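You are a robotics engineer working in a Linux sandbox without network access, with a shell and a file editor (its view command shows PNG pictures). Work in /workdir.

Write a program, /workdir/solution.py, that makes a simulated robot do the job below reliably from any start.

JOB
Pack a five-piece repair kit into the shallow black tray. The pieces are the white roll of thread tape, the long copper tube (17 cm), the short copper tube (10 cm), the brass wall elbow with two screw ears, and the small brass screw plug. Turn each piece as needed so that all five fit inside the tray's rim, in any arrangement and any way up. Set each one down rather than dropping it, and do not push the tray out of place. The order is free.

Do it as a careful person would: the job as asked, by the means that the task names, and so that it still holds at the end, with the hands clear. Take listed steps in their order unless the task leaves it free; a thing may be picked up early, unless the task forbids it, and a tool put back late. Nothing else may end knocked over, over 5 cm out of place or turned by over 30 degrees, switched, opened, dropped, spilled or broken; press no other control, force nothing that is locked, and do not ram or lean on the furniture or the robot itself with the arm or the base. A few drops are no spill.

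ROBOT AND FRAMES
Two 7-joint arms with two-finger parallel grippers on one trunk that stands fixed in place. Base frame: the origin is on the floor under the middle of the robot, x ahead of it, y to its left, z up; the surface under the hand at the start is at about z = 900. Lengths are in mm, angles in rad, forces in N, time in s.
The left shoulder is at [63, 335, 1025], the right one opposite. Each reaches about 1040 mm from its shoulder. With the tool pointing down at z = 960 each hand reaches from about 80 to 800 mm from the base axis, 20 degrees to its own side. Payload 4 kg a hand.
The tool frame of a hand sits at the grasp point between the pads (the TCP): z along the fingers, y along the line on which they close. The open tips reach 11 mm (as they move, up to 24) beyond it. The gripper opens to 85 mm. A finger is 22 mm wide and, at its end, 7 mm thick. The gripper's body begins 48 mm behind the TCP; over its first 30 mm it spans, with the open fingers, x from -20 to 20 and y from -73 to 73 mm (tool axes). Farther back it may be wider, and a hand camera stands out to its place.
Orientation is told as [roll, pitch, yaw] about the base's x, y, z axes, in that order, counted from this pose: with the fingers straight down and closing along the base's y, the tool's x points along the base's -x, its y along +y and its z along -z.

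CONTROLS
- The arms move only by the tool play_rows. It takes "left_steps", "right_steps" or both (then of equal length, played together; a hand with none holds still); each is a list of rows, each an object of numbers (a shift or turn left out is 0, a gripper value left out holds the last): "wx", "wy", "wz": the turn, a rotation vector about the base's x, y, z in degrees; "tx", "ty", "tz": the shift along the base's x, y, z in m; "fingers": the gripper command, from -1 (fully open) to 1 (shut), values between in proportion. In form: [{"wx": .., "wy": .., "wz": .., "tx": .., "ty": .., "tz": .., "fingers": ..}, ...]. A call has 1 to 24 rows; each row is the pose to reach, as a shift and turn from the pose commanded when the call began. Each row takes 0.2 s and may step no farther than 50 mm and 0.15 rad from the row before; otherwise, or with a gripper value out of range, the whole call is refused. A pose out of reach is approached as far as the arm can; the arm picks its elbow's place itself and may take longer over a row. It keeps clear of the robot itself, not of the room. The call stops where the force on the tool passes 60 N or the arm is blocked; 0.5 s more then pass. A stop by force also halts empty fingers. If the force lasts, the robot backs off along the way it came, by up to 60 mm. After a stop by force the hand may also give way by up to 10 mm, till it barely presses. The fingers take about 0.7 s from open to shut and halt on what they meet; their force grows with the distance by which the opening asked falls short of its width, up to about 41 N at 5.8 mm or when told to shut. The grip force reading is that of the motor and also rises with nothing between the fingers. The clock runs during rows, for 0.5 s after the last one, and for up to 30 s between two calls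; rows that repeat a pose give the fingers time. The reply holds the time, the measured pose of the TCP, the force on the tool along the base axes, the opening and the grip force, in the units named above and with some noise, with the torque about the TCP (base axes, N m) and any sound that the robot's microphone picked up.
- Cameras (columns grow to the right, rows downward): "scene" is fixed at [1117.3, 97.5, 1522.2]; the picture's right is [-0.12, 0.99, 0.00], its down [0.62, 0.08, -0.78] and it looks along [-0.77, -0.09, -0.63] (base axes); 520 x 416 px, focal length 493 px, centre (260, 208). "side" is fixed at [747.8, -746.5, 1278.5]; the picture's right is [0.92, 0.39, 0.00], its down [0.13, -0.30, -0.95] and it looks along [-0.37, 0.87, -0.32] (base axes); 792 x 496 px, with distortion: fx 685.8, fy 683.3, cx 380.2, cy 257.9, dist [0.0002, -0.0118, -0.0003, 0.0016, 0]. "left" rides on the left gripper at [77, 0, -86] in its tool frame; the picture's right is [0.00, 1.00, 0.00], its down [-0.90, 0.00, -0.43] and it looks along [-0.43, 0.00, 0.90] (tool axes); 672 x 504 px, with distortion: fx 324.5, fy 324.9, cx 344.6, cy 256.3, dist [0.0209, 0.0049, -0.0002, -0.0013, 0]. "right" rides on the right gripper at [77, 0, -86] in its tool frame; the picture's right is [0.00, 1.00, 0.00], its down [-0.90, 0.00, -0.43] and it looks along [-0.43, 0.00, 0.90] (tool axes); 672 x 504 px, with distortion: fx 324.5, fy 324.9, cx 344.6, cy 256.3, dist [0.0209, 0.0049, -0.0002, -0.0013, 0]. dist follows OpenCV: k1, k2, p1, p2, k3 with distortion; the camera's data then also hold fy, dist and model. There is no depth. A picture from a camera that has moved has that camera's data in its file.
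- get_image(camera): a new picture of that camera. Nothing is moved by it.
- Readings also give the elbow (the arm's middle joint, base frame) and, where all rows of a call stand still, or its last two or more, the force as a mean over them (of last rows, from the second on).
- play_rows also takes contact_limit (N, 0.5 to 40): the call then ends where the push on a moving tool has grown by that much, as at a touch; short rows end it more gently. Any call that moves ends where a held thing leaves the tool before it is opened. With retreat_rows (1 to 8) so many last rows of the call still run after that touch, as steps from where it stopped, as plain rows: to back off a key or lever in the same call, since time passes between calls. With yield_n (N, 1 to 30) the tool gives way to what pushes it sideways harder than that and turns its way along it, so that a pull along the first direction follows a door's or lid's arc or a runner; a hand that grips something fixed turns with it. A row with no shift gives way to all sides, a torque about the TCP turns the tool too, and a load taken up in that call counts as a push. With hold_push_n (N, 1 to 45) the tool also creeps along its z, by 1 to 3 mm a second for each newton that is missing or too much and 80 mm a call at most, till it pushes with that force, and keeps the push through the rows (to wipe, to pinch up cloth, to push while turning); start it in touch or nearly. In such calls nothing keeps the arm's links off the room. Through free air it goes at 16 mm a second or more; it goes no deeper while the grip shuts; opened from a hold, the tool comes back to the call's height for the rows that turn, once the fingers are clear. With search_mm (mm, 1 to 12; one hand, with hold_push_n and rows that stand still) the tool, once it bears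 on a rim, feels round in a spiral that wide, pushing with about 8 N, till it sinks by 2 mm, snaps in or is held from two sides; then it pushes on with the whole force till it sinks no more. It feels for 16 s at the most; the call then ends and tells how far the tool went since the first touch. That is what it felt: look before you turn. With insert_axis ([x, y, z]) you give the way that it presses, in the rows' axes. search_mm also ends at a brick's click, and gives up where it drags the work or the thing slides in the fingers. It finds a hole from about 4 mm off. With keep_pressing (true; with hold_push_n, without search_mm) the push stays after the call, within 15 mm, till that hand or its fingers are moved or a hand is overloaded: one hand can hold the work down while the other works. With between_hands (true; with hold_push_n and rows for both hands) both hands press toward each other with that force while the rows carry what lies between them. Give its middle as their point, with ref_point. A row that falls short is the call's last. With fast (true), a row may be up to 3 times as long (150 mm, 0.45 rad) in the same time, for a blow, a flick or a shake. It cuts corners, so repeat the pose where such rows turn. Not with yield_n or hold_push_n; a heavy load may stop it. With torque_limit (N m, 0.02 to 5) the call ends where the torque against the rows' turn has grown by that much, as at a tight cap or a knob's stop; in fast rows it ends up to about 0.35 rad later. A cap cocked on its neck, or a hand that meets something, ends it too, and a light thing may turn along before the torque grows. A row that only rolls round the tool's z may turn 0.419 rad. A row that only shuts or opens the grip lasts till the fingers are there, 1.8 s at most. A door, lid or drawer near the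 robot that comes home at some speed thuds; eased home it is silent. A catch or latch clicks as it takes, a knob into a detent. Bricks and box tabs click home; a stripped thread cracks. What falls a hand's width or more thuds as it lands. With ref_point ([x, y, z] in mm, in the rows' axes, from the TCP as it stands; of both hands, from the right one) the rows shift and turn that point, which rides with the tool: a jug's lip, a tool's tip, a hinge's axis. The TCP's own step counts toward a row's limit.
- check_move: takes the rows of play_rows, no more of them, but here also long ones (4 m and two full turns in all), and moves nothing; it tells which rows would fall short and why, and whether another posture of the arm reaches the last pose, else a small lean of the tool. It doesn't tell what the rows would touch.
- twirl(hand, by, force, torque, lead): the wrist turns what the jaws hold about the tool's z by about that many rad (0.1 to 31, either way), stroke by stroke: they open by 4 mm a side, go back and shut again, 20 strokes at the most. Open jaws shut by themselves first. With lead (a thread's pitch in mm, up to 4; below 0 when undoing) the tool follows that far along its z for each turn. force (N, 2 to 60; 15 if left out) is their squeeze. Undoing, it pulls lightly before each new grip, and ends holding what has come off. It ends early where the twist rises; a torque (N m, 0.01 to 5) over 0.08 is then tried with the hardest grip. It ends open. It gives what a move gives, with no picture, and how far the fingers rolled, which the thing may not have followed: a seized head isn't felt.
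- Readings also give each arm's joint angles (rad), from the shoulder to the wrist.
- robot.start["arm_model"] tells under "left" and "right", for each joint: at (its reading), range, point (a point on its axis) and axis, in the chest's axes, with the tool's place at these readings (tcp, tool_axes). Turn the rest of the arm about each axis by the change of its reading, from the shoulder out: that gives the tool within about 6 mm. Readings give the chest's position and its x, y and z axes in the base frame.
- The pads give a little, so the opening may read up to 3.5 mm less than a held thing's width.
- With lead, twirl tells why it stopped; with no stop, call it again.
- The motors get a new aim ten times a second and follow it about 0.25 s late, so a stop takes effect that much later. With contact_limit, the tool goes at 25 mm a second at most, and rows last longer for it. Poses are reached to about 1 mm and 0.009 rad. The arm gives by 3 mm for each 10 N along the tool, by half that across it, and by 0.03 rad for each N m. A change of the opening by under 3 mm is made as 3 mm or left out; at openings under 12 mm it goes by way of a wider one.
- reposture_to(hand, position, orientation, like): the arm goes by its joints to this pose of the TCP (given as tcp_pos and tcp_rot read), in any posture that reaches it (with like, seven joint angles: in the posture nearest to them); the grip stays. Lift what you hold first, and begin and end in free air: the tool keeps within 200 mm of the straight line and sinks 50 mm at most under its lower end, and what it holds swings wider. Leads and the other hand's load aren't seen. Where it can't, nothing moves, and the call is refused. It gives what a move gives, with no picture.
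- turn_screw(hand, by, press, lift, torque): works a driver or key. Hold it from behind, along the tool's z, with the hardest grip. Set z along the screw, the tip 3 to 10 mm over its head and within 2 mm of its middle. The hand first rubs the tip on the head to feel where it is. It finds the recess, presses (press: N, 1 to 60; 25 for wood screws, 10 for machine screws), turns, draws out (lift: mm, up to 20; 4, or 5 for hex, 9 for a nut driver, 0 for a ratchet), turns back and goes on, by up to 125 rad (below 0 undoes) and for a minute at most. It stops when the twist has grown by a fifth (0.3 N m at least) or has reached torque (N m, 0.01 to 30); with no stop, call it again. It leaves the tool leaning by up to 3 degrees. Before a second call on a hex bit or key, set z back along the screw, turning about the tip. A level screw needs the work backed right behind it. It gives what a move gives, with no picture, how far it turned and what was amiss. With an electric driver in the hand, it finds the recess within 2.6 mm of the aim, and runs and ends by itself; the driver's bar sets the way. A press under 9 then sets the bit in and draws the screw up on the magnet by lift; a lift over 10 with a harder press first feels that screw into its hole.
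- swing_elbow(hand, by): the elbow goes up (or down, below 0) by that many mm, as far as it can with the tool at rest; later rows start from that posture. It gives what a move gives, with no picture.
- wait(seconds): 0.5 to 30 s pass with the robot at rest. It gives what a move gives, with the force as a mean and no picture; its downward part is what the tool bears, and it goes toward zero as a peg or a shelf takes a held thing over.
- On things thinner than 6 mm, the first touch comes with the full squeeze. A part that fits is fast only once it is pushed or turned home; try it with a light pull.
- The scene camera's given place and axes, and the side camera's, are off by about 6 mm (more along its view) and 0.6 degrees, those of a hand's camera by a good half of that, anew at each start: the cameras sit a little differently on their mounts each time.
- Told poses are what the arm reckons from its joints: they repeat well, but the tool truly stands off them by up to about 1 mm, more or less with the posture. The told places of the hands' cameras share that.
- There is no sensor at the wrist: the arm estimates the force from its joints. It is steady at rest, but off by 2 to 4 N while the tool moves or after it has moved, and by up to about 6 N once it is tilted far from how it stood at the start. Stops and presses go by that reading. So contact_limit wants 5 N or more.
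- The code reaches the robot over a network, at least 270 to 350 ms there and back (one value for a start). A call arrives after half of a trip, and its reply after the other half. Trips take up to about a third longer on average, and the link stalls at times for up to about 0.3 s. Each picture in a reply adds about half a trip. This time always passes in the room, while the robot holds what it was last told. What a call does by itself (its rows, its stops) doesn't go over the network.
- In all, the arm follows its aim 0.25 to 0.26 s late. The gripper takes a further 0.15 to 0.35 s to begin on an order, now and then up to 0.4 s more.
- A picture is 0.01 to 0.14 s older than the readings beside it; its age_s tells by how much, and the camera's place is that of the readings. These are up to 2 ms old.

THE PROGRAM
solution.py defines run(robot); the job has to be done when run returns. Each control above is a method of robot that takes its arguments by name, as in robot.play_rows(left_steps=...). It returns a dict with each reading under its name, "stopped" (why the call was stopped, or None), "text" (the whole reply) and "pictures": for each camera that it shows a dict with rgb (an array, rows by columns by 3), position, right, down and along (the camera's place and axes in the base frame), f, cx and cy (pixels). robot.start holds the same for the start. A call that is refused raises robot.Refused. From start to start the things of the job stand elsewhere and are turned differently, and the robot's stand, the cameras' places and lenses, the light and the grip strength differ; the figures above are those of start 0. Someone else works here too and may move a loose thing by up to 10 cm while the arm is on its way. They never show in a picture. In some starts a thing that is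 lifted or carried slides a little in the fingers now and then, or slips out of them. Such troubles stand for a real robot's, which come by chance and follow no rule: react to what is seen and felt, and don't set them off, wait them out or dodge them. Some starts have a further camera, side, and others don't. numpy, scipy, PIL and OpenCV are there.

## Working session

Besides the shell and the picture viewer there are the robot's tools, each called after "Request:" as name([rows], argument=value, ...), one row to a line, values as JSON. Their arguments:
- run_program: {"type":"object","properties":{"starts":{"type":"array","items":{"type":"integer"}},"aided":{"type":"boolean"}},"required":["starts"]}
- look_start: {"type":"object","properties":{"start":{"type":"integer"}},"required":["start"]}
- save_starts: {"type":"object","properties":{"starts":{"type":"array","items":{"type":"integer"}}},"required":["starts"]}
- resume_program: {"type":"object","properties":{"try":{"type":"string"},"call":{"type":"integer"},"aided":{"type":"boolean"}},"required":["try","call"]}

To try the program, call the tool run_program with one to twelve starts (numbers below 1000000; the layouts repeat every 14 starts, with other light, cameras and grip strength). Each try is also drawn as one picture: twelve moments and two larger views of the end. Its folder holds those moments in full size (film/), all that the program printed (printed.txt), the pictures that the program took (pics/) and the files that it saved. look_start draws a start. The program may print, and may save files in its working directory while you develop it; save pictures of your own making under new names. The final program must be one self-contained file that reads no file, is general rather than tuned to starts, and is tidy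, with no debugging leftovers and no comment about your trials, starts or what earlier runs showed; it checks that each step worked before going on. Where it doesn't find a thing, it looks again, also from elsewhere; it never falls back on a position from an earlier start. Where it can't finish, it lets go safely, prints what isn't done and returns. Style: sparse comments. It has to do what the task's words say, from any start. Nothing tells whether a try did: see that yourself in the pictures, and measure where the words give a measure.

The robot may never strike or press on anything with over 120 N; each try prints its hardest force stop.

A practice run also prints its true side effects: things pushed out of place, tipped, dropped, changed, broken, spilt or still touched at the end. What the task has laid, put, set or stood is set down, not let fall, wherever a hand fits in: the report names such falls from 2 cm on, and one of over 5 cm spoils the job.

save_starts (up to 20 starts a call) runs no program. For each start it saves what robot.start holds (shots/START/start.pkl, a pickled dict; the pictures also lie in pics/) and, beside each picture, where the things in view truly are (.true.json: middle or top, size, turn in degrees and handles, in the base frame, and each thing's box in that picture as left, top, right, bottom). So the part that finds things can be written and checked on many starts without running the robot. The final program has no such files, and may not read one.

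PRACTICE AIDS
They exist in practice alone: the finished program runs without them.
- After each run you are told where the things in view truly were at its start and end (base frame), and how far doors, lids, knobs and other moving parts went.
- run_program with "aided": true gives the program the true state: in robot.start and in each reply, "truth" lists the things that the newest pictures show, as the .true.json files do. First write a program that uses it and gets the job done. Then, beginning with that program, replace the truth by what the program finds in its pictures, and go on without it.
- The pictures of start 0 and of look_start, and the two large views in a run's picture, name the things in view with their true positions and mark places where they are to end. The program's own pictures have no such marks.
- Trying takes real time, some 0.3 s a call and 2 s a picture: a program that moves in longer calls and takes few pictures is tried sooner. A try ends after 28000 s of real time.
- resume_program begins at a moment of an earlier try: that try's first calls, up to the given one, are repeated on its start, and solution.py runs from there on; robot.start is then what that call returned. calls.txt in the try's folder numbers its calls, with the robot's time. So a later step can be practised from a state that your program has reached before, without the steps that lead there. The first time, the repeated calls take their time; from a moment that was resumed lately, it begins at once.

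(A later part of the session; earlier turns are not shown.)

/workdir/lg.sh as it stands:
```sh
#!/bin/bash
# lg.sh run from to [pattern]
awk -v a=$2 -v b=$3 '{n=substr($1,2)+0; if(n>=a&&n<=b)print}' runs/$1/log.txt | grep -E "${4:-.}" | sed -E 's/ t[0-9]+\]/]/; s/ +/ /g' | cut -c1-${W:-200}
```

Request:
run_program(starts=[57,58,59,61,64,69], aided=true)

```text
start 57: the program ran to its end; ended at 1074 s after 703 calls; force stops 0; side effects: test plug on the floor; picture: runs/019_start57/film.png
truly, at the start (base frame, mm): roll of thread tape middle [499.0, -33.0, 907.0], turned 22.0 degrees; tube tray top [525.0, -199.0, 904.0], turned 89.0 degrees; long copper tube middle [438.0, 202.0, 908.0], turned 123.0 degrees; short copper tube middle [491.0, 403.0, 908.0], turned -36.0 degrees; hex brass wall elbow middle [391.0, -12.0, 916.0], turned -92.0 degrees; brass test plug middle [375.0, -264.0, 913.0], turned 53.0 degrees; sanding block middle [430.0, -380.0, 915.0], turned -85.0 degrees; tube tray middle [525.0, -199.0, 911.0], turned 89.0 degrees; hand cup brush middle [545.0, -393.0, 912.0], turned 82.0 degrees; scale power key middle [685.0, 120.0, 947.0], slid to -0.0 (shut 0.0, open 2.0); tare key middle [685.0, 75.0, 947.0], slid to -0.0 (shut 0.0, open 2.0); new copper end cap middle [650.0, -131.0, 911.0], turned 110.0 degrees; sample key middle [685.0, 28.0, 947.0], slid to -0.0 (shut 0.0, open 2.0); new copper end cap middle [670.0, -146.0, 911.0], turned -90.0 degrees; tin of end caps middle [670.0, -125.0, 925.0], turned -90.0 degrees; new copper end cap middle [658.0, -109.0, 911.0], turned 60.0 degrees
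truly, at the end (base frame, mm): roll of thread tape middle [555.0, -155.0, 911.0], turned 19.0 degrees; tube tray top [525.0, -199.0, 904.0], turned 89.0 degrees; long copper tube middle [515.0, -201.0, 912.0], turned 89.0 degrees; short copper tube middle [496.0, -159.0, 912.0], turned -91.0 degrees; hex brass wall elbow middle [557.0, -261.0, 920.0], turned -91.0 degrees; brass test plug middle [85.0, 332.0, 9.0], turned -141.0 degrees; vice jaw middle [354.0, -720.0, 970.0], slid to 0.0 (shut 0.0, open 80.0); vice screw bar middle [280.0, -720.0, 946.0], turned to 0.0 degrees (shut 0.0, open 200.0); sanding block middle [430.0, -380.0, 915.0], turned -85.0 degrees; batch card middle [560.0, -520.0, 900.0], turned 0.0 degrees; hand cup brush middle [545.0, -393.0, 912.0], turned 82.0 degrees; copper coupling middle [639.0, 497.0, 909.0], turned -113.0 degrees; copper coupling middle [660.0, 520.0, 909.0], turned -109.0 degrees; copper coupling middle [657.0, 491.0, 909.0], turned -111.0 degrees; copper coupling middle [651.0, 462.0, 909.0], turned -67.0 degrees; copper slip coupling middle [668.0, 547.0, 909.0], turned -110.0 degrees
truly, parts that move: scale power key slides from 0 (shut) to 2 (open) mm: -0 at the start, -0 to -0 on the way, -0 at the end; tare key slides from 0 (shut) to 2 (open) mm: -0 at the start, -0 to -0 on the way, -0 at the end; sample key slides from 0 (shut) to 2 (open) mm: -0 at the start, -0 to -0 on the way, -0 at the end; brusher spindle brush turns from 0 (shut) to 360 (open) degrees: 0 at the start, 0 to 0 on the way, 0 at the end; brusher switch turns from -11 (shut) to 11 (open) degrees: -11 at the start, -11 to -11 on the way, -11 at the end; vice jaw slides from 0 (shut) to 80 (open) mm: 0 at the start, 0 to 0 on the way, 0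 at the end; vice screw bar turns from 0 (shut) to 200 (open) degrees: 0 at the start, 0 to 0 on the way, 0 at the end; top drawer of the right unit slides from 0 (shut) to 475 (open) mm: 0 at the start, 0 to 0 on the way, 0 at the end
elbow: dropped on purpose
elbow: dropped on purpose
elbow: dropped on purpose
plug: dropped on purpose
plug: the plug was not found
plug: the plug was not found
plug: the plug was not found
plug: the plug was not found
plug: the plug was not found
short tube: there is no room to take it
plug: the plug was not found
Not done: plug not seen lying in the tray.

start 58: the program ran to its end; ended at 152 s after 134 calls; force stops 0; side effects: none; picture: runs/019_start58/film.png
truly, at the start (base frame, mm): roll of thread tape middle [566.0, 67.0, 907.0], turned 118.0 degrees; tube tray top [437.0, 7.0, 904.0], turned 99.0 degrees; long copper tube middle [413.0, 255.0, 908.0], turned -88.0 degrees; short copper tube middle [414.0, 396.0, 908.0], turned 31.0 degrees; hex brass wall elbow middle [498.0, 192.0, 916.0], turned 156.0 degrees; brass test plug middle [587.0, -181.0, 913.0], turned -141.0 degrees; tube tray middle [437.0, 7.0, 911.0], turned 99.0 degrees; scale power key middle [685.0, 170.0, 947.0], slid to -0.0 (shut 0.0, open 2.0); tare key middle [685.0, 125.0, 947.0], slid to -0.0 (shut 0.0, open 2.0); sample key middle [685.0, 78.0, 947.0], slid to -0.0 (shut 0.0, open 2.0); new copper end cap middle [650.0, -81.0, 911.0], turned 110.0 degrees; sanding block middle [430.0, -330.0, 915.0], turned -85.0 degrees; new copper end cap middle [658.0, -59.0, 911.0], turned 60.0 degrees; tin of end caps middle [670.0, -75.0, 925.0], turned -90.0 degrees; new copper end cap middle [670.0, -75.0, 911.0], turned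 160.0 degrees; new copper end cap middle [670.0, -96.0, 911.0], turned -90.0 degrees
truly, at the end (base frame, mm): roll of thread tape middle [457.0, 57.0, 911.0], turned -47.0 degrees; tube tray top [437.0, 7.0, 904.0], turned 99.0 degrees; long copper tube middle [413.0, 255.0, 908.0], turned -88.0 degrees; short copper tube middle [414.0, 396.0, 908.0], turned 31.0 degrees; hex brass wall elbow middle [480.0, 193.0, 916.0], turned 134.0 degrees; brass test plug middle [587.0, -181.0, 913.0], turned -141.0 degrees; scale power key middle [685.0, 170.0, 947.0], slid to -0.0 (shut 0.0, open 2.0); tare key middle [685.0, 125.0, 947.0], slid to -0.0 (shut 0.0, open 2.0); tube tray middle [437.0, 7.0, 911.0], turned 99.0 degrees; sample key middle [685.0, 78.0, 947.0], slid to -0.0 (shut 0.0, open 2.0); vice jaw middle [354.0, -670.0, 970.0], slid to 0.0 (shut 0.0, open 80.0); vice screw bar middle [280.0, -670.0, 946.0], turned to 0.0 degrees (shut 0.0, open 200.0); new copper end cap middle [658.0, -59.0, 911.0], turned 60.0 degrees; copper coupling middle [711.0, 406.0, 909.0], turned -93.0 degrees; counting scale middle [790.0, 100.0, 932.0], turned -90.0 degrees; new copper end cap middle [682.0, -59.0, 911.0], turned 10.0 degrees
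truly, parts that move: scale power key slides from 0 (shut) to 2 (open) mm: -0 at the start, -0 to -0 on the way, -0 at the end; tare key slides from 0 (shut) to 2 (open) mm: -0 at the start, -0 to -0 on the way, -0 at the end; sample key slides from 0 (shut) to 2 (open) mm: -0 at the start, -0 to -0 on the way, -0 at the end; brusher spindle brush turns from 0 (shut) to 360 (open) degrees: 0 at the start, 0 to 0 on the way, 0 at the end; brusher switch turns from -11 (shut) to 11 (open) degrees: -11 at the start, -11 to -11 on the way, -11 at the end; vice jaw slides from 0 (shut) to 80 (open) mm: 0 at the start, 0 to 0 on the way, 0 at the end; vice screw bar turns from 0 (shut) to 200 (open) degrees: 0 at the start, 0 to 0 on the way, 0 at the end
elbow: dropped on purpose
elbow: row 1 steps farther than a row can; nothing moved
elbow: row 1 steps farther than a row can; nothing moved
plug: row 1 steps farther than a row can; nothing moved
plug: row 1 steps farther than a row can; nothing moved
plug: row 1 steps farther than a row can; nothing moved
short tube: row 1 steps farther than a row can; nothing moved
short tube: row 1 steps farther than a row can; nothing moved
short tube: row 1 steps farther than a row can; nothing moved
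elbow: row 1 steps farther than a row can; nothing moved
elbow: row 1 steps farther than a row can; nothing moved
elbow: row 1 steps farther than a row can; nothing moved
plug: row 1 steps farther than a row can; nothing moved
plug: row 1 steps farther than a row can; nothing moved
plug: row 1 steps farther than a row can; nothing moved
short tube: row 1 steps farther than a row can; nothing moved
short tube: row 1 steps farther than a row can; nothing moved
short tube: row 1 steps farther than a row can; nothing moved
elbow: row 1 steps farther than a row can; nothing moved
plug: row 1 steps farther than a row can; nothing moved
short tube: row 1 steps farther than a row can; nothing moved
long tube: row 1 steps farther than a row can; nothing moved
long tube: row 1 steps farther than a row can; nothing moved
long tube: row 1 steps farther than a row can; nothing moved
long tube: row 1 steps farther than a row can; nothing moved
long tube: row 1 steps farther than a row can; nothing moved
long tube: row 1 steps farther than a row can; nothing moved
long tube: row 1 steps farther than a row can; nothing moved
row 1 steps farther than a row can; nothing moved
Not done: elbow, plug, short tube, long tube not seen lying in the tray.

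start 59: the program ran to its end; ended at 465 s after 263 calls; force stops 0; side effects: none; picture: runs/019_start59/film.png
truly, at the start (base frame, mm): roll of thread tape middle [514.0, 65.0, 907.0], turned 15.0 degrees; tube tray top [439.0, -129.0, 904.0], turned -69.0 degrees; long copper tube middle [437.0, 85.0, 908.0], turned 83.0 degrees; short copper tube middle [534.0, 369.0, 908.0], turned -170.0 degrees; hex brass wall elbow middle [539.0, 186.0, 916.0], turned -83.0 degrees; brass test plug middle [660.0, -445.0, 913.0], turned -128.0 degrees; tube tray middle [439.0, -129.0, 911.0], turned -69.0 degrees; sanding block middle [430.0, -380.0, 915.0], turned -85.0 degrees; scale power key middle [685.0, 120.0, 947.0], slid to -0.0 (shut 0.0, open 2.0); tare key middle [685.0, 75.0, 947.0], slid to -0.0 (shut 0.0, open 2.0); hand cup brush middle [545.0, -393.0, 912.0], turned 82.0 degrees; sample key middle [685.0, 28.0, 947.0], slid to -0.0 (shut 0.0, open 2.0); new copper end cap middle [650.0, -131.0, 911.0], turned 110.0 degrees; new copper end cap middle [670.0, -146.0, 911.0], turned -90.0 degrees; new copper end cap middle [658.0, -109.0, 911.0], turned 60.0 degrees; tin of end caps middle [670.0, -125.0, 925.0], turned -90.0 degrees
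truly, at the end (base frame, mm): roll of thread tape middle [449.0, -75.0, 911.0], turned -122.0 degrees; tube tray top [439.0, -129.0, 904.0], turned -69.0 degrees; long copper tube middle [430.0, -132.0, 912.0], turned 111.0 degrees; short copper tube middle [399.0, -103.0, 912.0], turned 111.0 degrees; hex brass wall elbow middle [488.0, -168.0, 922.0], turned -42.0 degrees; brass test plug middle [423.0, -201.0, 913.0], turned -158.0 degrees; vice jaw middle [354.0, -720.0, 970.0], slid to 0.0 (shut 0.0, open 80.0); vice screw bar middle [280.0, -720.0, 946.0], turned to 0.0 degrees (shut 0.0, open 200.0); sanding block middle [430.0, -380.0, 915.0], turned -85.0 degrees; batch card middle [560.0, -520.0, 900.0], turned 0.0 degrees; hand cup brush middle [545.0, -393.0, 912.0], turned 82.0 degrees; copper coupling middle [639.0, 497.0, 909.0], turned -113.0 degrees; copper coupling middle [660.0, 520.0, 909.0], turned -109.0 degrees; copper coupling middle [657.0, 491.0, 909.0], turned -111.0 degrees; copper coupling middle [651.0, 462.0, 909.0], turned -67.0 degrees; rubber stamp middle [680.0, -590.0, 939.0], turned -90.0 degrees
truly, parts that move: scale power key slides from 0 (shut) to 2 (open) mm: -0 at the start, -0 to -0 on the way, -0 at the end; tare key slides from 0 (shut) to 2 (open) mm: -0 at the start, -0 to -0 on the way, -0 at the end; sample key slides from 0 (shut) to 2 (open) mm: -0 at the start, -0 to -0 on the way, -0 at the end; brusher spindle brush turns from 0 (shut) to 360 (open) degrees: 0 at the start, 0 to 0 on the way, 0 at the end; brusher switch turns from -11 (shut) to 11 (open) degrees: -11 at the start, -11 to -11 on the way, -11 at the end; vice jaw slides from 0 (shut) to 80 (open) mm: 0 at the start, 0 to 0 on the way, 0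 at the end; vice screw bar turns from 0 (shut) to 200 (open) degrees: 0 at the start, 0 to 0 on the way, 0 at the end
elbow: dropped on purpose
elbow: dropped on purpose
elbow: dropped on purpose
plug: dropped on purpose
All five pieces are in the tray.

start 61: the program ran to its end; ended at 188 s after 150 calls; force stops 0; side effects: none; picture: runs/019_start61/film.png
truly, at the start (base frame, mm): roll of thread tape middle [550.0, 53.0, 907.0], turned 84.0 degrees; tube tray top [441.0, -142.0, 904.0], turned 63.0 degrees; long copper tube middle [490.0, 116.0, 908.0], turned -172.0 degrees; short copper tube middle [384.0, 365.0, 908.0], turned 30.0 degrees; hex brass wall elbow middle [537.0, 188.0, 916.0], turned 157.0 degrees; brass test plug middle [721.0, -398.0, 913.0], turned -170.0 degrees; tube tray middle [441.0, -142.0, 911.0], turned 63.0 degrees; sanding block middle [430.0, -380.0, 915.0], turned -85.0 degrees; scale power key middle [685.0, 120.0, 947.0], slid to -0.0 (shut 0.0, open 2.0); tare key middle [685.0, 75.0, 947.0], slid to -0.0 (shut 0.0, open 2.0); sample key middle [685.0, 28.0, 947.0], slid to -0.0 (shut 0.0, open 2.0); new copper end cap middle [651.0, -131.0, 911.0], turned 110.0 degrees; new copper end cap middle [658.0, -108.0, 911.0], turned 60.0 degrees; tin of end caps middle [670.0, -125.0, 925.0], turned -90.0 degrees; new copper end cap middle [670.0, -125.0, 911.0], turned 160.0 degrees; hand cup brush middle [545.0, -393.0, 912.0], turned 82.0 degrees
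truly, at the end (base frame, mm): roll of thread tape middle [485.0, -116.0, 911.0], turned 145.0 degrees; tube tray top [441.0, -142.0, 904.0], turned 63.0 degrees; long copper tube middle [490.0, 116.0, 908.0], turned -172.0 degrees; short copper tube middle [384.0, 365.0, 908.0], turned 30.0 degrees; hex brass wall elbow middle [507.0, 184.0, 916.0], turned 173.0 degrees; brass test plug middle [721.0, -398.0, 913.0], turned -170.0 degrees; scale power key middle [685.0, 120.0, 947.0], slid to -0.0 (shut 0.0, open 2.0); tare key middle [685.0, 75.0, 947.0], slid to -0.0 (shut 0.0, open 2.0); sample key middle [685.0, 28.0, 947.0], slid to -0.0 (shut 0.0, open 2.0); vice jaw middle [355.0, -720.0, 970.0], slid to 0.0 (shut 0.0, open 80.0); copper coupling middle [710.0, 356.0, 909.0], turned -93.0 degrees; copper coupling middle [675.0, 406.0, 909.0], turned -90.0 degrees; vice screw bar middle [280.0, -720.0, 946.0], turned to 0.0 degrees (shut 0.0, open 200.0); copper coupling middle [752.0, 344.0, 909.0], turned -148.0 degrees; copper slip coupling middle [719.0, 383.0, 909.0], turned -163.0 degrees; copper coupling middle [697.0, 403.0, 909.0], turned -71.0 degrees
truly, parts that move: scale power key slides from 0 (shut) to 2 (open) mm: -0 at the start, -0 to -0 on the way, -0 at the end; tare key slides from 0 (shut) to 2 (open) mm: -0 at the start, -0 to -0 on the way, -0 at the end; sample key slides from 0 (shut) to 2 (open) mm: -0 at the start, -0 to -0 on the way, -0 at the end; brusher spindle brush turns from 0 (shut) to 360 (open) degrees: 0 at the start, 0 to 0 on the way, 0 at the end; brusher switch turns from -11 (shut) to 11 (open) degrees: -11 at the start, -11 to -11 on the way, -11 at the end; vice jaw slides from 0 (shut) to 80 (open) mm: 0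 at the start, 0 to 0 on the way, 0 at the end; vice screw bar turns from 0 (shut) to 200 (open) degrees: 0 at the start, 0 to 0 on the way, 0 at the end
tape: it is no longer where it was seen
elbow: dropped on purpose
elbow: row 1 steps farther than a row can; nothing moved
elbow: row 1 steps farther than a row can; nothing moved
plug: row 1 steps farther than a row can; nothing moved
plug: row 1 steps farther than a row can; nothing moved
plug: row 1 steps farther than a row can; nothing moved
short tube: row 1 steps farther than a row can; nothing moved
short tube: row 1 steps farther than a row can; nothing moved
short tube: row 1 steps farther than a row can; nothing moved
elbow: row 1 steps farther than a row can; nothing moved
elbow: row 1 steps farther than a row can; nothing moved
elbow: row 1 steps farther than a row can; nothing moved
plug: row 1 steps farther than a row can; nothing moved
plug: row 1 steps farther than a row can; nothing moved
plug: row 1 steps farther than a row can; nothing moved
short tube: row 1 steps farther than a row can; nothing moved
short tube: row 1 steps farther than a row can; nothing moved
short tube: row 1 steps farther than a row can; nothing moved
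elbow: row 1 steps farther than a row can; nothing moved
plug: row 1 steps farther than a row can; nothing moved
short tube: row 1 steps farther than a row can; nothing moved
long tube: row 1 steps farther than a row can; nothing moved
long tube: row 1 steps farther than a row can; nothing moved
long tube: row 1 steps farther than a row can; nothing moved
long tube: row 1 steps farther than a row can; nothing moved
long tube: row 1 steps farther than a row can; nothing moved
long tube: row 1 steps farther than a row can; nothing moved
long tube: row 1 steps farther than a row can; nothing moved
row 1 steps farther than a row can; nothing moved
Not done: elbow, plug, short tube, long tube not seen lying in the tray.

start 64: the program ran to its end; ended at 482 s after 273 calls; force stops 0; side effects: none; picture: runs/019_start64/film.png
truly, at the start (base frame, mm): roll of thread tape middle [515.0, 87.0, 907.0], turned 52.0 degrees; tube tray top [442.0, -132.0, 904.0], turned 56.0 degrees; long copper tube middle [383.0, 129.0, 908.0], turned 66.0 degrees; short copper tube middle [519.0, 370.0, 908.0], turned 21.0 degrees; hex brass wall elbow middle [482.0, 193.0, 916.0], turned -140.0 degrees; brass test plug middle [491.0, -294.0, 913.0], turned 86.0 degrees; tube tray middle [442.0, -132.0, 911.0], turned 56.0 degrees; sanding block middle [430.0, -380.0, 915.0], turned -85.0 degrees; scale power key middle [685.0, 120.0, 947.0], slid to -0.0 (shut 0.0, open 2.0); new copper end cap middle [651.0, -131.0, 911.0], turned 110.0 degrees; tare key middle [685.0, 75.0, 947.0], slid to -0.0 (shut 0.0, open 2.0); new copper end cap middle [658.0, -108.0, 911.0], turned 60.0 degrees; sample key middle [685.0, 28.0, 947.0], slid to -0.0 (shut 0.0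, open 2.0); tin of end caps middle [670.0, -125.0, 925.0], turned -90.0 degrees; new copper end cap middle [670.0, -125.0, 911.0], turned 160.0 degrees; hand cup brush middle [545.0, -393.0, 912.0], turned 82.0 degrees
truly, at the end (base frame, mm): roll of thread tape middle [491.0, -111.0, 911.0], turned -167.0 degrees; tube tray top [442.0, -132.0, 904.0], turned 56.0 degrees; long copper tube middle [434.0, -127.0, 912.0], turned 55.0 degrees; short copper tube middle [442.0, -80.0, 912.0], turned 56.0 degrees; hex brass wall elbow middle [434.0, -199.0, 923.0], turned 42.0 degrees; brass test plug middle [375.0, -161.0, 913.0], turned -124.0 degrees; vice jaw middle [355.0, -720.0, 970.0], slid to 0.0 (shut 0.0, open 80.0); vice screw bar middle [280.0, -720.0, 946.0], turned to 0.0 degrees (shut 0.0, open 200.0); sanding block middle [421.0, -390.0, 915.0], turned -80.0 degrees; batch card middle [560.0, -520.0, 900.0], turned 0.0 degrees; hand cup brush middle [545.0, -393.0, 912.0], turned 82.0 degrees; copper coupling middle [639.0, 497.0, 909.0], turned -113.0 degrees; copper coupling middle [660.0, 520.0, 909.0], turned -109.0 degrees; copper coupling middle [657.0, 491.0, 909.0], turned -111.0 degrees; copper coupling middle [651.0, 462.0, 909.0], turned -67.0 degrees; copper coupling middle [675.0, 484.0, 909.0], turned -112.0 degrees
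truly, parts that move: scale power key slides from 0 (shut) to 2 (open) mm: -0 at the start, -0 to -0 on the way, -0 at the end; tare key slides from 0 (shut) to 2 (open) mm: -0 at the start, -0 to -0 on the way, -0 at the end; sample key slides from 0 (shut) to 2 (open) mm: -0 at the start, -0 to -0 on the way, -0 at the end; brusher spindle brush turns from 0 (shut) to 360 (open) degrees: 0 at the start, 0 to 0 on the way, 0 at the end; brusher switch turns from -11 (shut) to 11 (open) degrees: -11 at the start, -11 to -11 on the way, -11 at the end; vice screw bar turns from 0 (shut) to 200 (open) degrees: 0 at the start, 0 to 0 on the way, 0 at the end; vice jaw slides from 0 (shut) to 80 (open) mm: 0 at the start, 0 to 0 on the way, 0 at the end
elbow: dropped on purpose
elbow: dropped on purpose
elbow: dropped on purpose
plug: dropped on purpose
All five pieces are in the tray.

start 69: the program ran to its end; ended at 426 s after 273 calls; force stops 0; side effects: none; picture: runs/019_start69/film.png
truly, at the start (base frame, mm): roll of thread tape middle [358.0, 222.0, 907.0], turned 12.0 degrees; tube tray top [385.0, -127.0, 904.0], turned -46.0 degrees; long copper tube middle [350.0, 86.0, 908.0], turned 52.0 degrees; short copper tube middle [477.0, 510.0, 908.0], turned -47.0 degrees; hex brass wall elbow middle [464.0, 196.0, 916.0], turned 30.0 degrees; brass test plug middle [615.0, -384.0, 913.0], turned 50.0 degrees; tube tray middle [385.0, -127.0, 911.0], turned -46.0 degrees; new copper end cap middle [601.0, -81.0, 911.0], turned 110.0 degrees; new copper end cap middle [620.0, -96.0, 911.0], turned -90.0 degrees; tin of end caps middle [620.0, -75.0, 925.0], turned -90.0 degrees; new copper end cap middle [608.0, -58.0, 911.0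], turned 60.0 degrees; sanding block middle [380.0, -330.0, 915.0], turned -85.0 degrees; new copper end cap middle [620.0, -75.0, 911.0], turned 160.0 degrees; new copper end cap middle [639.0, -81.0, 911.0], turned -40.0 degrees; new copper end cap middle [632.0, -58.0, 911.0], turned 10.0 degrees; hand cup brush middle [495.0, -343.0, 912.0], turned 82.0 degrees
truly, at the end (base frame, mm): roll of thread tape middle [333.0, -114.0, 911.0], turned 180.0 degrees; tube tray top [385.0, -127.0, 904.0], turned -46.0 degrees; long copper tube middle [395.0, -128.0, 912.0], turned 134.0 degrees; short copper tube middle [379.0, -80.0, 912.0], turned -46.0 degrees; hex brass wall elbow middle [552.0, 119.0, 916.0], turned -98.0 degrees; brass test plug middle [591.0, -459.0, 909.0], turned -91.0 degrees; tare key middle [635.0, 125.0, 947.0], slid to -0.0 (shut 0.0, open 2.0); scale power key middle [635.0, 170.0, 947.0], slid to -0.0 (shut 0.0, open 2.0); sample key middle [635.0, 78.0, 947.0], slid to -0.0 (shut 0.0, open 2.0); counting scale middle [740.0, 100.0, 932.0], turned -90.0 degrees; vice jaw middle [305.0, -670.0, 970.0], slid to 0.0 (shut 0.0, open 80.0); new copper end cap middle [608.0, -58.0, 911.0], turned 60.0 degrees; new copper end cap middle [632.0, -58.0, 911.0], turned 10.0 degrees; tin of end caps middle [620.0, -75.0, 925.0], turned -90.0 degrees; new copper end cap middle [620.0, -75.0, 911.0], turned 160.0 degrees; new copper end cap middle [601.0, -81.0, 911.0], turned 110.0 degrees
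truly, parts that move: scale power key slides from 0 (shut) to 2 (open) mm: -0 at the start, -0 to -0 on the way, -0 at the end; brusher spindle brush turns from 0 (shut) to 360 (open) degrees: 0 at the start, 0 to 0 on the way, 0 at the end; brusher switch turns from -11 (shut) to 11 (open) degrees: -11 at the start, -11 to -11 on the way, -11 at the end; tare key slides from 0 (shut) to 2 (open) mm: -0 at the start, -0 to -0 on the way, -0 at the end; sample key slides from 0 (shut) to 2 (open) mm: -0 at the start, -0 to -0 on the way, -0 at the end; vice jaw slides from 0 (shut) to 80 (open) mm: 0 at the start, 0 to 0 on the way, 0 at the end; vice screw bar turns from 0 (shut) to 200 (open) degrees: 0 at the start, 0 to 0 on the way, 0 at the end
elbow: dropped on purpose
elbow: dropped on purpose
elbow: the fingers met something on the way down
plug: dropped on purpose
plug: row 1 steps farther than a row can; nothing moved
plug: the right arm stopped: stopped in row 3 (right hand): the held thing left the tool; the commanded pose is now the measured one
elbow: dropped on purpose
elbow: row 1 steps farther than a row can; nothing moved
elbow: row 1 steps farther than a row can; nothing moved
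elbow: row 1 steps farther than a row can; nothing moved
elbow: row 1 steps farther than a row can; nothing moved
elbow: row 1 steps farther than a row can; nothing moved
plug: row 1 steps farther than a row can; nothing moved
plug: row 1 steps farther than a row can; nothing moved
plug: row 1 steps farther than a row can; nothing moved
elbow: row 1 steps farther than a row can; nothing moved
plug: row 1 steps farther than a row can; nothing moved
row 1 steps farther than a row can; nothing moved
Not done: elbow, plug not seen lying in the tray.
```

```bash
cd /workdir; tail -4 runs/019_start58/moves.txt; grep -n -m3 -B3 -i refus runs/019_start58/calls.txt | cut -c1-200; for r in 57 59 64 69; do echo "-- $r"; W=170 ./lg.sh 019_start$r 0 330 'SABOT|PRINT [^r]|plan|took|PUSH|seen.*fallen|in hand' | grep -v 'row 1 steps' | grep -v -E 'w15.9|w52|gap 1[56]\.|gap 5[12]\.' | sed -E 's/(long tube|short tube|tape) q[^;]*;//g; s/tray c[^;]*;//' | head -34; done
```

```text
75 left 1 [495.6 188.2 973.3] y1.10 p-0.14 53
76 left 4 [497.1 187.4 985.1] y1.09 p-0.14 53
77 left 8 [497.  188.2 985.1] y1.14 p0.04 53
78 left 1 [497.  188.1 985.5] y1.14 p0.04 0
-- 57
[43] took gap 54.1 held [ 0.1 0.1 16.3] rel [ 0.5 0.6 16.1]
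[47] in hand cov0.91->0.91 [ 0.1 0.1 16.3] rel [ 0.3 1. 16.4] gap 54.1 err[-0.2 0.8 0.2] tilt1
[61] plan right [392.3 -12.4 931.3] y-3.18 p0.00 w27.7 open40 off0 m24.6 -> slot_goal [ 557.2 -260.1 935.3] y-3.16 p0.00 err[-1.3 -0.3 0.1] tilt0
[67] took gap 27.6 held [-0.1 0.2 17.7] rel [-1.8 1.1 16. ]
[69] SABOTAGE elbow [-19.4 -39.5]
[73] PRINT elbow: dropped on purpose
[78] seen  elbow q0.95 fallen2 [397. -1. 918.]
[78] plan left [396.9 -1. 922.1] y4.26 p0.00 w59.2 open71 off0 m21.1 -> tray_goal [ 505.7 -156.3 926.1] y2.60 p0.00 err[-1.2 0.6 0.2] tilt180
[87] took gap 58.0 held [-0.1 0.1 3.7] rel [-2.5 -0.6 5.5]
[89] SABOTAGE elbow [-48.3 -9.9]
[93] PRINT elbow: dropped on purpose
[98] seen  elbow q0.95 fallen3 [384. -32. 920.]
[98] plan right [393.2 -44.2 926.6] y-4.08 p0.00 w29.9 open42 off-15 m23.4 -> slot_goal [ 565.2 -259.1 930.6] y-3.16 p0.00 err[-0.4 -0.4 0.1] tilt109
[107] took gap 28.3 held [-15.4 0.3 7.8] rel [-13. -2.8 8.7]
[109] SABOTAGE elbow [-42.1 1.6]
[113] PRINT elbow: dropped on purpose
[123] plan right [379.4 12.9 931.3] y-0.80 p0.00 w27.7 open40 off0 m24.2 -> slot_goal [ 557.2 -260.1 935.3] y-3.16 p0.00 err[-0.8 -1. 0.1] tilt0
[130] took gap 27.6 held [ 0.1 0.3 17.2] rel [-2.7 0.3 15.5]
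[135] in hand cov0.95->0.95 [ 0.1 0.3 17.2] rel [-1.2 0.3 15.7] gap 27.6 err[-1.3 0.1 0.3] tilt0
[149] plan right [ 374.3 -263.8 927.2] y-4.44 p0.00 w18.9 open31 off0 m25.4 -> slot_goal [ 482.9 -260.4 931.2] y-3.16 p0.00 err[-0.7 0.2 0.4] tilt0
[155] took gap 19.6 held [-0.2 0.3 15.6] rel [ 0.3 -0.2 14.3]
[157] SABOTAGE plug [-48.8 15.1]
[161] PRINT plug: dropped on purpose
[237] PRINT plug: the plug was not found
[320] PRINT plug: the plug was not found
-- 59
[69] plan left [541. 186.6 931.1] y3.25 p0.00 w27.7 open40 off0 m24.6 -> slot_goal [ 486.8 -175. 935.1] y0.36 p0.00 err[-0.6 0.3 -0.1] tilt0
[75] took gap 27.5 held [-0.8 -0.5 17.9] rel [-3.4 -0.2 16.1]
[77] SABOTAGE elbow [-48.7 14.4]
[81] PRINT elbow: dropped on purpose
[86] plan left [527.7 158.6 931.1] y2.97 p0.00 w27.7 open40 off0 m24.1 -> slot_goal [ 486.8 -175. 935.1] y0.36 p0.00 err[ 0.1 0. -0.1] tilt0
[93] took gap 27.5 held [ 0.1 0.1 17.5] rel [-2.2 -0.1 15.7]
[95] SABOTAGE elbow [ 38.8 -26.2]
[99] PRINT elbow: dropped on purpose
[104] seen   elbow q0.92 fallen1 [585. 173. 915.]
[109] seen   elbow q0.90 fallen1 [585. 173. 915.]
[109] plan left [591.5 164.7 926.5] y2.09 p0.00 w29.3 open41 off-10 m24.0 -> slot_goal [ 495.5 -168.2 930.5] y3.51 p0.00 err[-1.1 0.9 -0.6] tilt78
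[116] took gap 27.5 held [-9.5 2. 11.6] rel [-5.9 -0.2 8. ]
[118] SABOTAGE elbow [44.3 19.9]
[122] PRINT elbow: dropped on purpose
[127] seen  elbow q0.94 fallen4 [577. 149. 920.]
[127] plan left [588.1 159.4 926.5] y3.84 p0.00 w29.6 open42 off15 m17.2 -> slot_goal [ 476.6 -178.1 930.5] y0.36 p0.00 err[-0.9 0.1 -0.1] tilt109
[134] took gap 27.5 held [-15.9 0.9 6.8] rel [-14.7 4.9 8.7]
[139] in hand cov0.95->0.95 [-15.9 0.9 6.8] rel [-15.8 3.4 8.4] gap 27.5 err[-0.7 -0.5 -0.3] tilt110
[151] seen    elbow q0.94 fallen4 uv[-56.3 -33.9]
[156] plan right [ 659.7 -445.2 927.1] y-3.14 p0.00 w19.0 open31 off0 m25.5 -> slot_goal [ 423.3 -201.5 931.1] y-2.78 p0.00 err[-0.3 -0.2 0.2] tilt0
[162] took gap 19.2 held [-0.7 0. 15.7] rel [-0.4 0.9 14.4]
[164] SABOTAGE plug [ 15.3 -44.1]
[168] PRINT plug: dropped on purpose
[173] seen  plug q0.91 fallen3 [ 596. -462. 910.]
[178] seen  plug q0.89 fallen4 [ 596. -462. 910.]
[178] plan right [ 594.7 -462.7 926.8] y-4.08 p0.00 w26.0 open38 off0 m24.0 -> slot_goal [ 423.3 -200.5 930.8] y-2.78 p0.00 err[-1.3 0.3 0.7] tilt90
[185] took gap 25.9 held [ 0. -1.6 16.3] rel [-0.8 0.2 17. ]
[190] in hand cov0.87->0.87 [ 0. -1.6 16.3] rel [-1.3 -0.2 16.9] gap 25.9 err[1.3 0.4 0.6] tilt90
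[199] seen    elbow q0.94 fallen4 uv[-56.2 -33.9]; plug q0.89 fallen2 uv[-60.7 40.9]
[230] seen     elbow q0.94 fallen4 uv[-56.2 -33.8]; plug q0.91 fallen
[260] seen     elbow q0.95 fallen4 uv[-56.1 -33.8]; plug q0.92 fallen3 
[263] PRINT All five pieces are in the tray.
-- 64
[46] took gap 50.8 held [-0.1 -0. 16.5] rel [-0.1 -0.4 16.2]
[51] in hand cov0.86->0.86 [-0.1 -0. 16.5] rel [-1.6 0.4 16.5] gap 50.8 err[-1.6 0.1 0.1] tilt0
[54] in hand cov0.88->0.88 [-0.1 -0. 16.5] rel [-1.7 0.6 17.1] gap 50.8 err[-1.7 0.4 0.7] tilt0
[71] plan left [482.7 190.6 931.2] y2.28 p0.00 w27.7 open40 off0 m24.4 -> slot_goal [ 435.9 -200.9 935.2] y2.54 p0.00 err[-1. -0.4 -0. ] tilt0
[77] took gap 27.6 held [-0.2 0.3 17.2] rel [-3.8 0.4 15.4]
[79] SABOTAGE elbow [ 19.7 -36.8]
[83] PRINT elbow: dropped on purpose
[88] seen   elbow q0.90 fallen1 [526. 165. 915.]
[93] seen  elbow q0.89 fallen1 [525. 165. 915.]
[93] plan left [521.3 155.8 926.5] y4.07 p0.00 w29.2 open41 off-10 m23.8 -> slot_goal [ 428.6 -194. 930.5] y2.28 p0.00 err[-0.8 0.2 -0.6] tilt78
[100] took gap 28.4 held [ 9.5 -1.5 11.2] rel [ 8.6 -1.9 7.7]
[102] SABOTAGE elbow [-10.4 46.7]
[106] PRINT elbow: dropped on purpose
[112] seen   elbow q0.93 fallen2 [564. 223. 918.]
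[117] seen  elbow q0.95 fallen2 [564. 224. 918.]
[117] plan left [564.4 223.7 922. ] y4.13 p0.00 w59.2 open71 off0 m21.2 -> relay [532.5 -11.5 922. ] y0.79 p0.00 err[-0.1 -0.5 0.1] tilt180
[123] took gap 58.4 held [ 0.4 -0.1 5.3] rel [-1.3 -0.5 7. ]
[125] SABOTAGE elbow [ 29.4 -36.6]
[129] PRINT elbow: dropped on purpose
[134] seen   elbow q0.91 fallen1 [640. 242. 915.]
[139] seen   elbow q0.90 fallen1 [640. 242. 915.]
[139] plan left [630. 240.4 926.5] y3.12 p0.00 w29.3 open41 off-10 m23.9 -> slot_goal [ 428.1 -192.8 930.5] y2.28 p0.00 err[ 1.1 -0.6 -0.6] tilt78
[146] took gap 28.4 held [10. -1.2 10.5] rel [ 9.6 -1.1 6.9]
[151] in hand cov0.85->0.86 [10. -1.2 10.5] rel [10.1 0.4 8.4] gap 28.0 err[0.3 1.7 0.8] tilt74
[163] seen   elbow q0.91 fallen1 uv[-60.2 -32.8]; plug q0.93 [ 490. -294. 912.]
[168] plan right [ 490.5 -294. 927.1] y-2.59 p0.00 w18.9 open31 off0 m25.3 -> slot_goal [ 373.3 -160.9 931.1] y-0.60 p0.00 err[-0.5 -0. 0.3] tilt0
[174] took gap 19.2 held [-0.9 0.4 16.5] rel [ 0.7 -0. 15.1]
[176] SABOTAGE plug [ 27.3 -36.1]
[180] PRINT plug: dropped on purpose
[185] seen  elbow q0.90 fallen1 uv[-59.9 -31.6]; plug q0.94 fallen6 [ 458. -316. 910.]
[190] seen  elbow q0.89 fallen1 uv[-59.1 -32. ]; plug q0.95 fallen3 [ 458. -316. 910.]
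[190] plan right [ 458.4 -316.3 927.1] y-2.87 p0.00 w18.8 open31 off0 m17.1 -> slot_goal [ 374.6 -161.8 931.1] y-0.60 p0.00 err[-0.1 0.2 0.7] tilt90
[196] took gap 18.4 held [ 0.6 0.5 17.1] rel [ 2.9 -0.4 17.8]
[201] in hand cov0.95->0.95 [ 0.6 0.5 17.1] rel [ 1.9 0.4 17. ] gap 18.4 err[-0.2 0.2 -0.1] tilt90
-- 69
[45] took gap 50.4 held [-0.4 -0.1 16.1] rel [-1. -0.5 15.7]
[50] in hand cov0.82->0.82 [-0.4 -0.1 16.1] rel [ 0.3 1.4 15.7] gap 50.0 err[ 1.4 -0.6 -0.4] tilt1
[69] plan left [462.4 197.8 931. ] y2.10 p0.00 w27.7 open40 off0 m24.3 -> slot_goal [ 406.2 -189.9 935. ] y0.77 p0.00 err[-0.3 -0.4 -0.2] tilt0
[75] took gap 27.2 held [-0. -0. 16.1] rel [ 2.3 0.5 14.2]
[77] SABOTAGE elbow [-14.4 -39. ]
[81] PRINT elbow: dropped on purpose
[86] plan left [458.2 205.6 947.5] y3.19 p0.00 w27.7 open40 off0 m21.5 -> slot_goal [ 404.6 -189.5 951.5] y4.18 p0.00 err[-0.2 -0.7 -0.2] tilt0
[92] took gap 28.0 held [-0.5 2.2 33.4] rel [ 1.2 4.1 31.5]
[94] SABOTAGE elbow [ 23.6 -48. ]
[98] PRINT elbow: dropped on purpose
[103] seen  elbow q0.95 fallen3 [576. 169. 920.]
[108] seen  elbow q0.94 fallen3 [575. 169. 920.]
[115] PUSHED elbow [541.3 108.7 920.1]
[120] plan left [553.1 124. 931. ] y0.80 p0.00 w27.7 open40 off0 m23.4 -> slot_goal [ 406.2 -189.9 935. ] y0.77 p0.00 err[-0.7 0.1 -2.2] tilt109
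[129] PRINT elbow: the fingers met something on the way down
[137] plan right [ 615. -383.2 927. ] y-3.12 p0.00 w18.9 open31 off0 m25.5 -> slot_goal [ 457. -143.1 931. ] y-2.37 p0.00 err[0. 0.8 0.1] tilt0
[143] took gap 19.6 held [-0.2 0.5 16.1] rel [ 0.2 0.9 14.6]
[145] SABOTAGE plug [ 4.3 44. ]
[149] PRINT plug: dropped on purpose
[157] seen  plug q0.91 fallen2 [ 590. -496. 910.]
[162] seen  plug q0.84 fallen7 [ 592. -496. 910.]
[162] plan right [ 592.8 -495.9 926.2] y-4.20 p0.00 w31.9 open44 off0 m21.2 -> slot_goal [ 452.4 -142.8 930.2] y-2.37 p0.00 err[1.4 0.2 0.5] tilt90
[168] took gap 31.2 held [-0.4 1.2 16. ] rel [ 1.4 0.4 16.6]
[170] PRINT plug: the right arm stopped: stopped in row 3 (right hand): the held thing left the tool; the commanded pose is now the measured one
[238] seen  elbow q0.92 fallen3 [553. 121. 920.]; plug q0.16 LOST
[238] plan left [544.7 131.5 927.7] y5.39 p0.15 w29.5 open42 off-15 m11.7 -> slot_goal [ 412.1 -182.8 931.7] y3.91 p0.15 err[ 0.2 0.1 -0.2] tilt109
[245] took gap 28.0 held [-15.6 -0.8 6.8] rel [-13. -3.8 8.9]
[247] SABOTAGE elbow [ 7.1 -51.7]
[251] PRINT elbow: dropped on purpose
[273] PRINT Not done: elbow, plug not seen lying in the tray.
```

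```bash
cd /workdir; W=200 ./lg.sh 019_start69 115 130 | grep -v '^.*CHECK'; echo; grep -n -B4 -A6 'short tube: there is no room' runs/019_start57/log.txt | cut -c1-220;  python3 t25.py 019_start69 120 elbow; cp pics/m1.png pics/a1.png; n=$(grep 'short tube: there is no room' runs/019_start57/log.txt | head -1 | sed -E 's/^\[([0-9]+) .*/\1/'); echo $n; grep -c . runs/019_start57/calls.txt
```

```text
[115] PUSHED elbow [541.3 108.7 920.1]
[115] == elbow try 3
[120] seen tray c0.01; elbow q0.80 [553. 124. 914.]
[120] plan left [553.1 124. 931. ] y0.80 p0.00 w27.7 open40 off0 m23.4 -> slot_goal [ 406.2 -189.9 935. ] y0.77 p0.00 err[-0.7 0.1 -2.2] tilt109
[123] confirm q0.76 vis1.00 err[ 0.9 1.7 -2.2] tilt109
[129] felt left 6.2 [553.9 125.5 937.2] y0.85 p0.00 touch [-0.1 0.1 0.1] j [-2.2 -0.9 -1.8 1.3 -0.9 1.5 2.6]
[129] PRINT elbow: the fingers met something on the way down
[129] == plug try 1

115-[615 t940] seen tray c1.42; plug q0.00 LOST
116-[615 t940] PRINT plug: the plug was not found
117-[615 t940] == short tube try 2
118-[622 t954] seen tray c1.66; long tube q0.91 uv[-2.   9.1]; short tube q0.91 uv[39.8 29.5]; tape q0.93 uv[ 45.1 -29. ]; elbow q0.95 uv[-60.1 -34.9]; plug q0.00 LOST
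119:[622 t954] PRINT short tube: there is no room to take it
120-[622 t954] == plug try 7
121-[627 t964] seen tray c0.73; elbow q0.95 uv[-62.1 -36.3]; plug q0.00 LOST
122-[634 t976] seen tray c1.28; plug q0.00 LOST
123-[667 t1020] seen tray c1.66; plug q0.00 LOST
124-[699 t1062] seen tray c1.44; plug q0.21 LOST
125-[699 t1062] PRINT plug: the plug was not found
True False [[0.61, -0.74, -0.28, 554.43], [-0.1, -0.42, 0.9, 121.04], [-0.79, -0.52, -0.33, 919.71]] uv [  59.12 -294.2    19.61]
0 []
picks [('left', array([552.08, 135.87, 926.35,   4.91,   0.  ]), -15, np.float64(14.1)), ('left', array([551.91, 137.31, 927.7 ,   4.86,  -0.15]), -15, np.float64(12.1)), ('left', array([551.3 , 139.68, 928.54,   4.91,  -0.3 ]), -15, np.float64(9.3)), ('left', array([552.08, 135.87, 926.35,   1.77,   0.  ]), -15, np.float64(15.0)), ('left', array([551.72, 137.61, 927.73,   1.77,   0.15]), -15, np.float64(13.5))] 0.4
push ('left', array([568.09,  84.34, 927.34,   1.93,   0.  ]), array([561.11, 103.09, 927.34,   1.93,   0.  ])) 0.9
622
703
```

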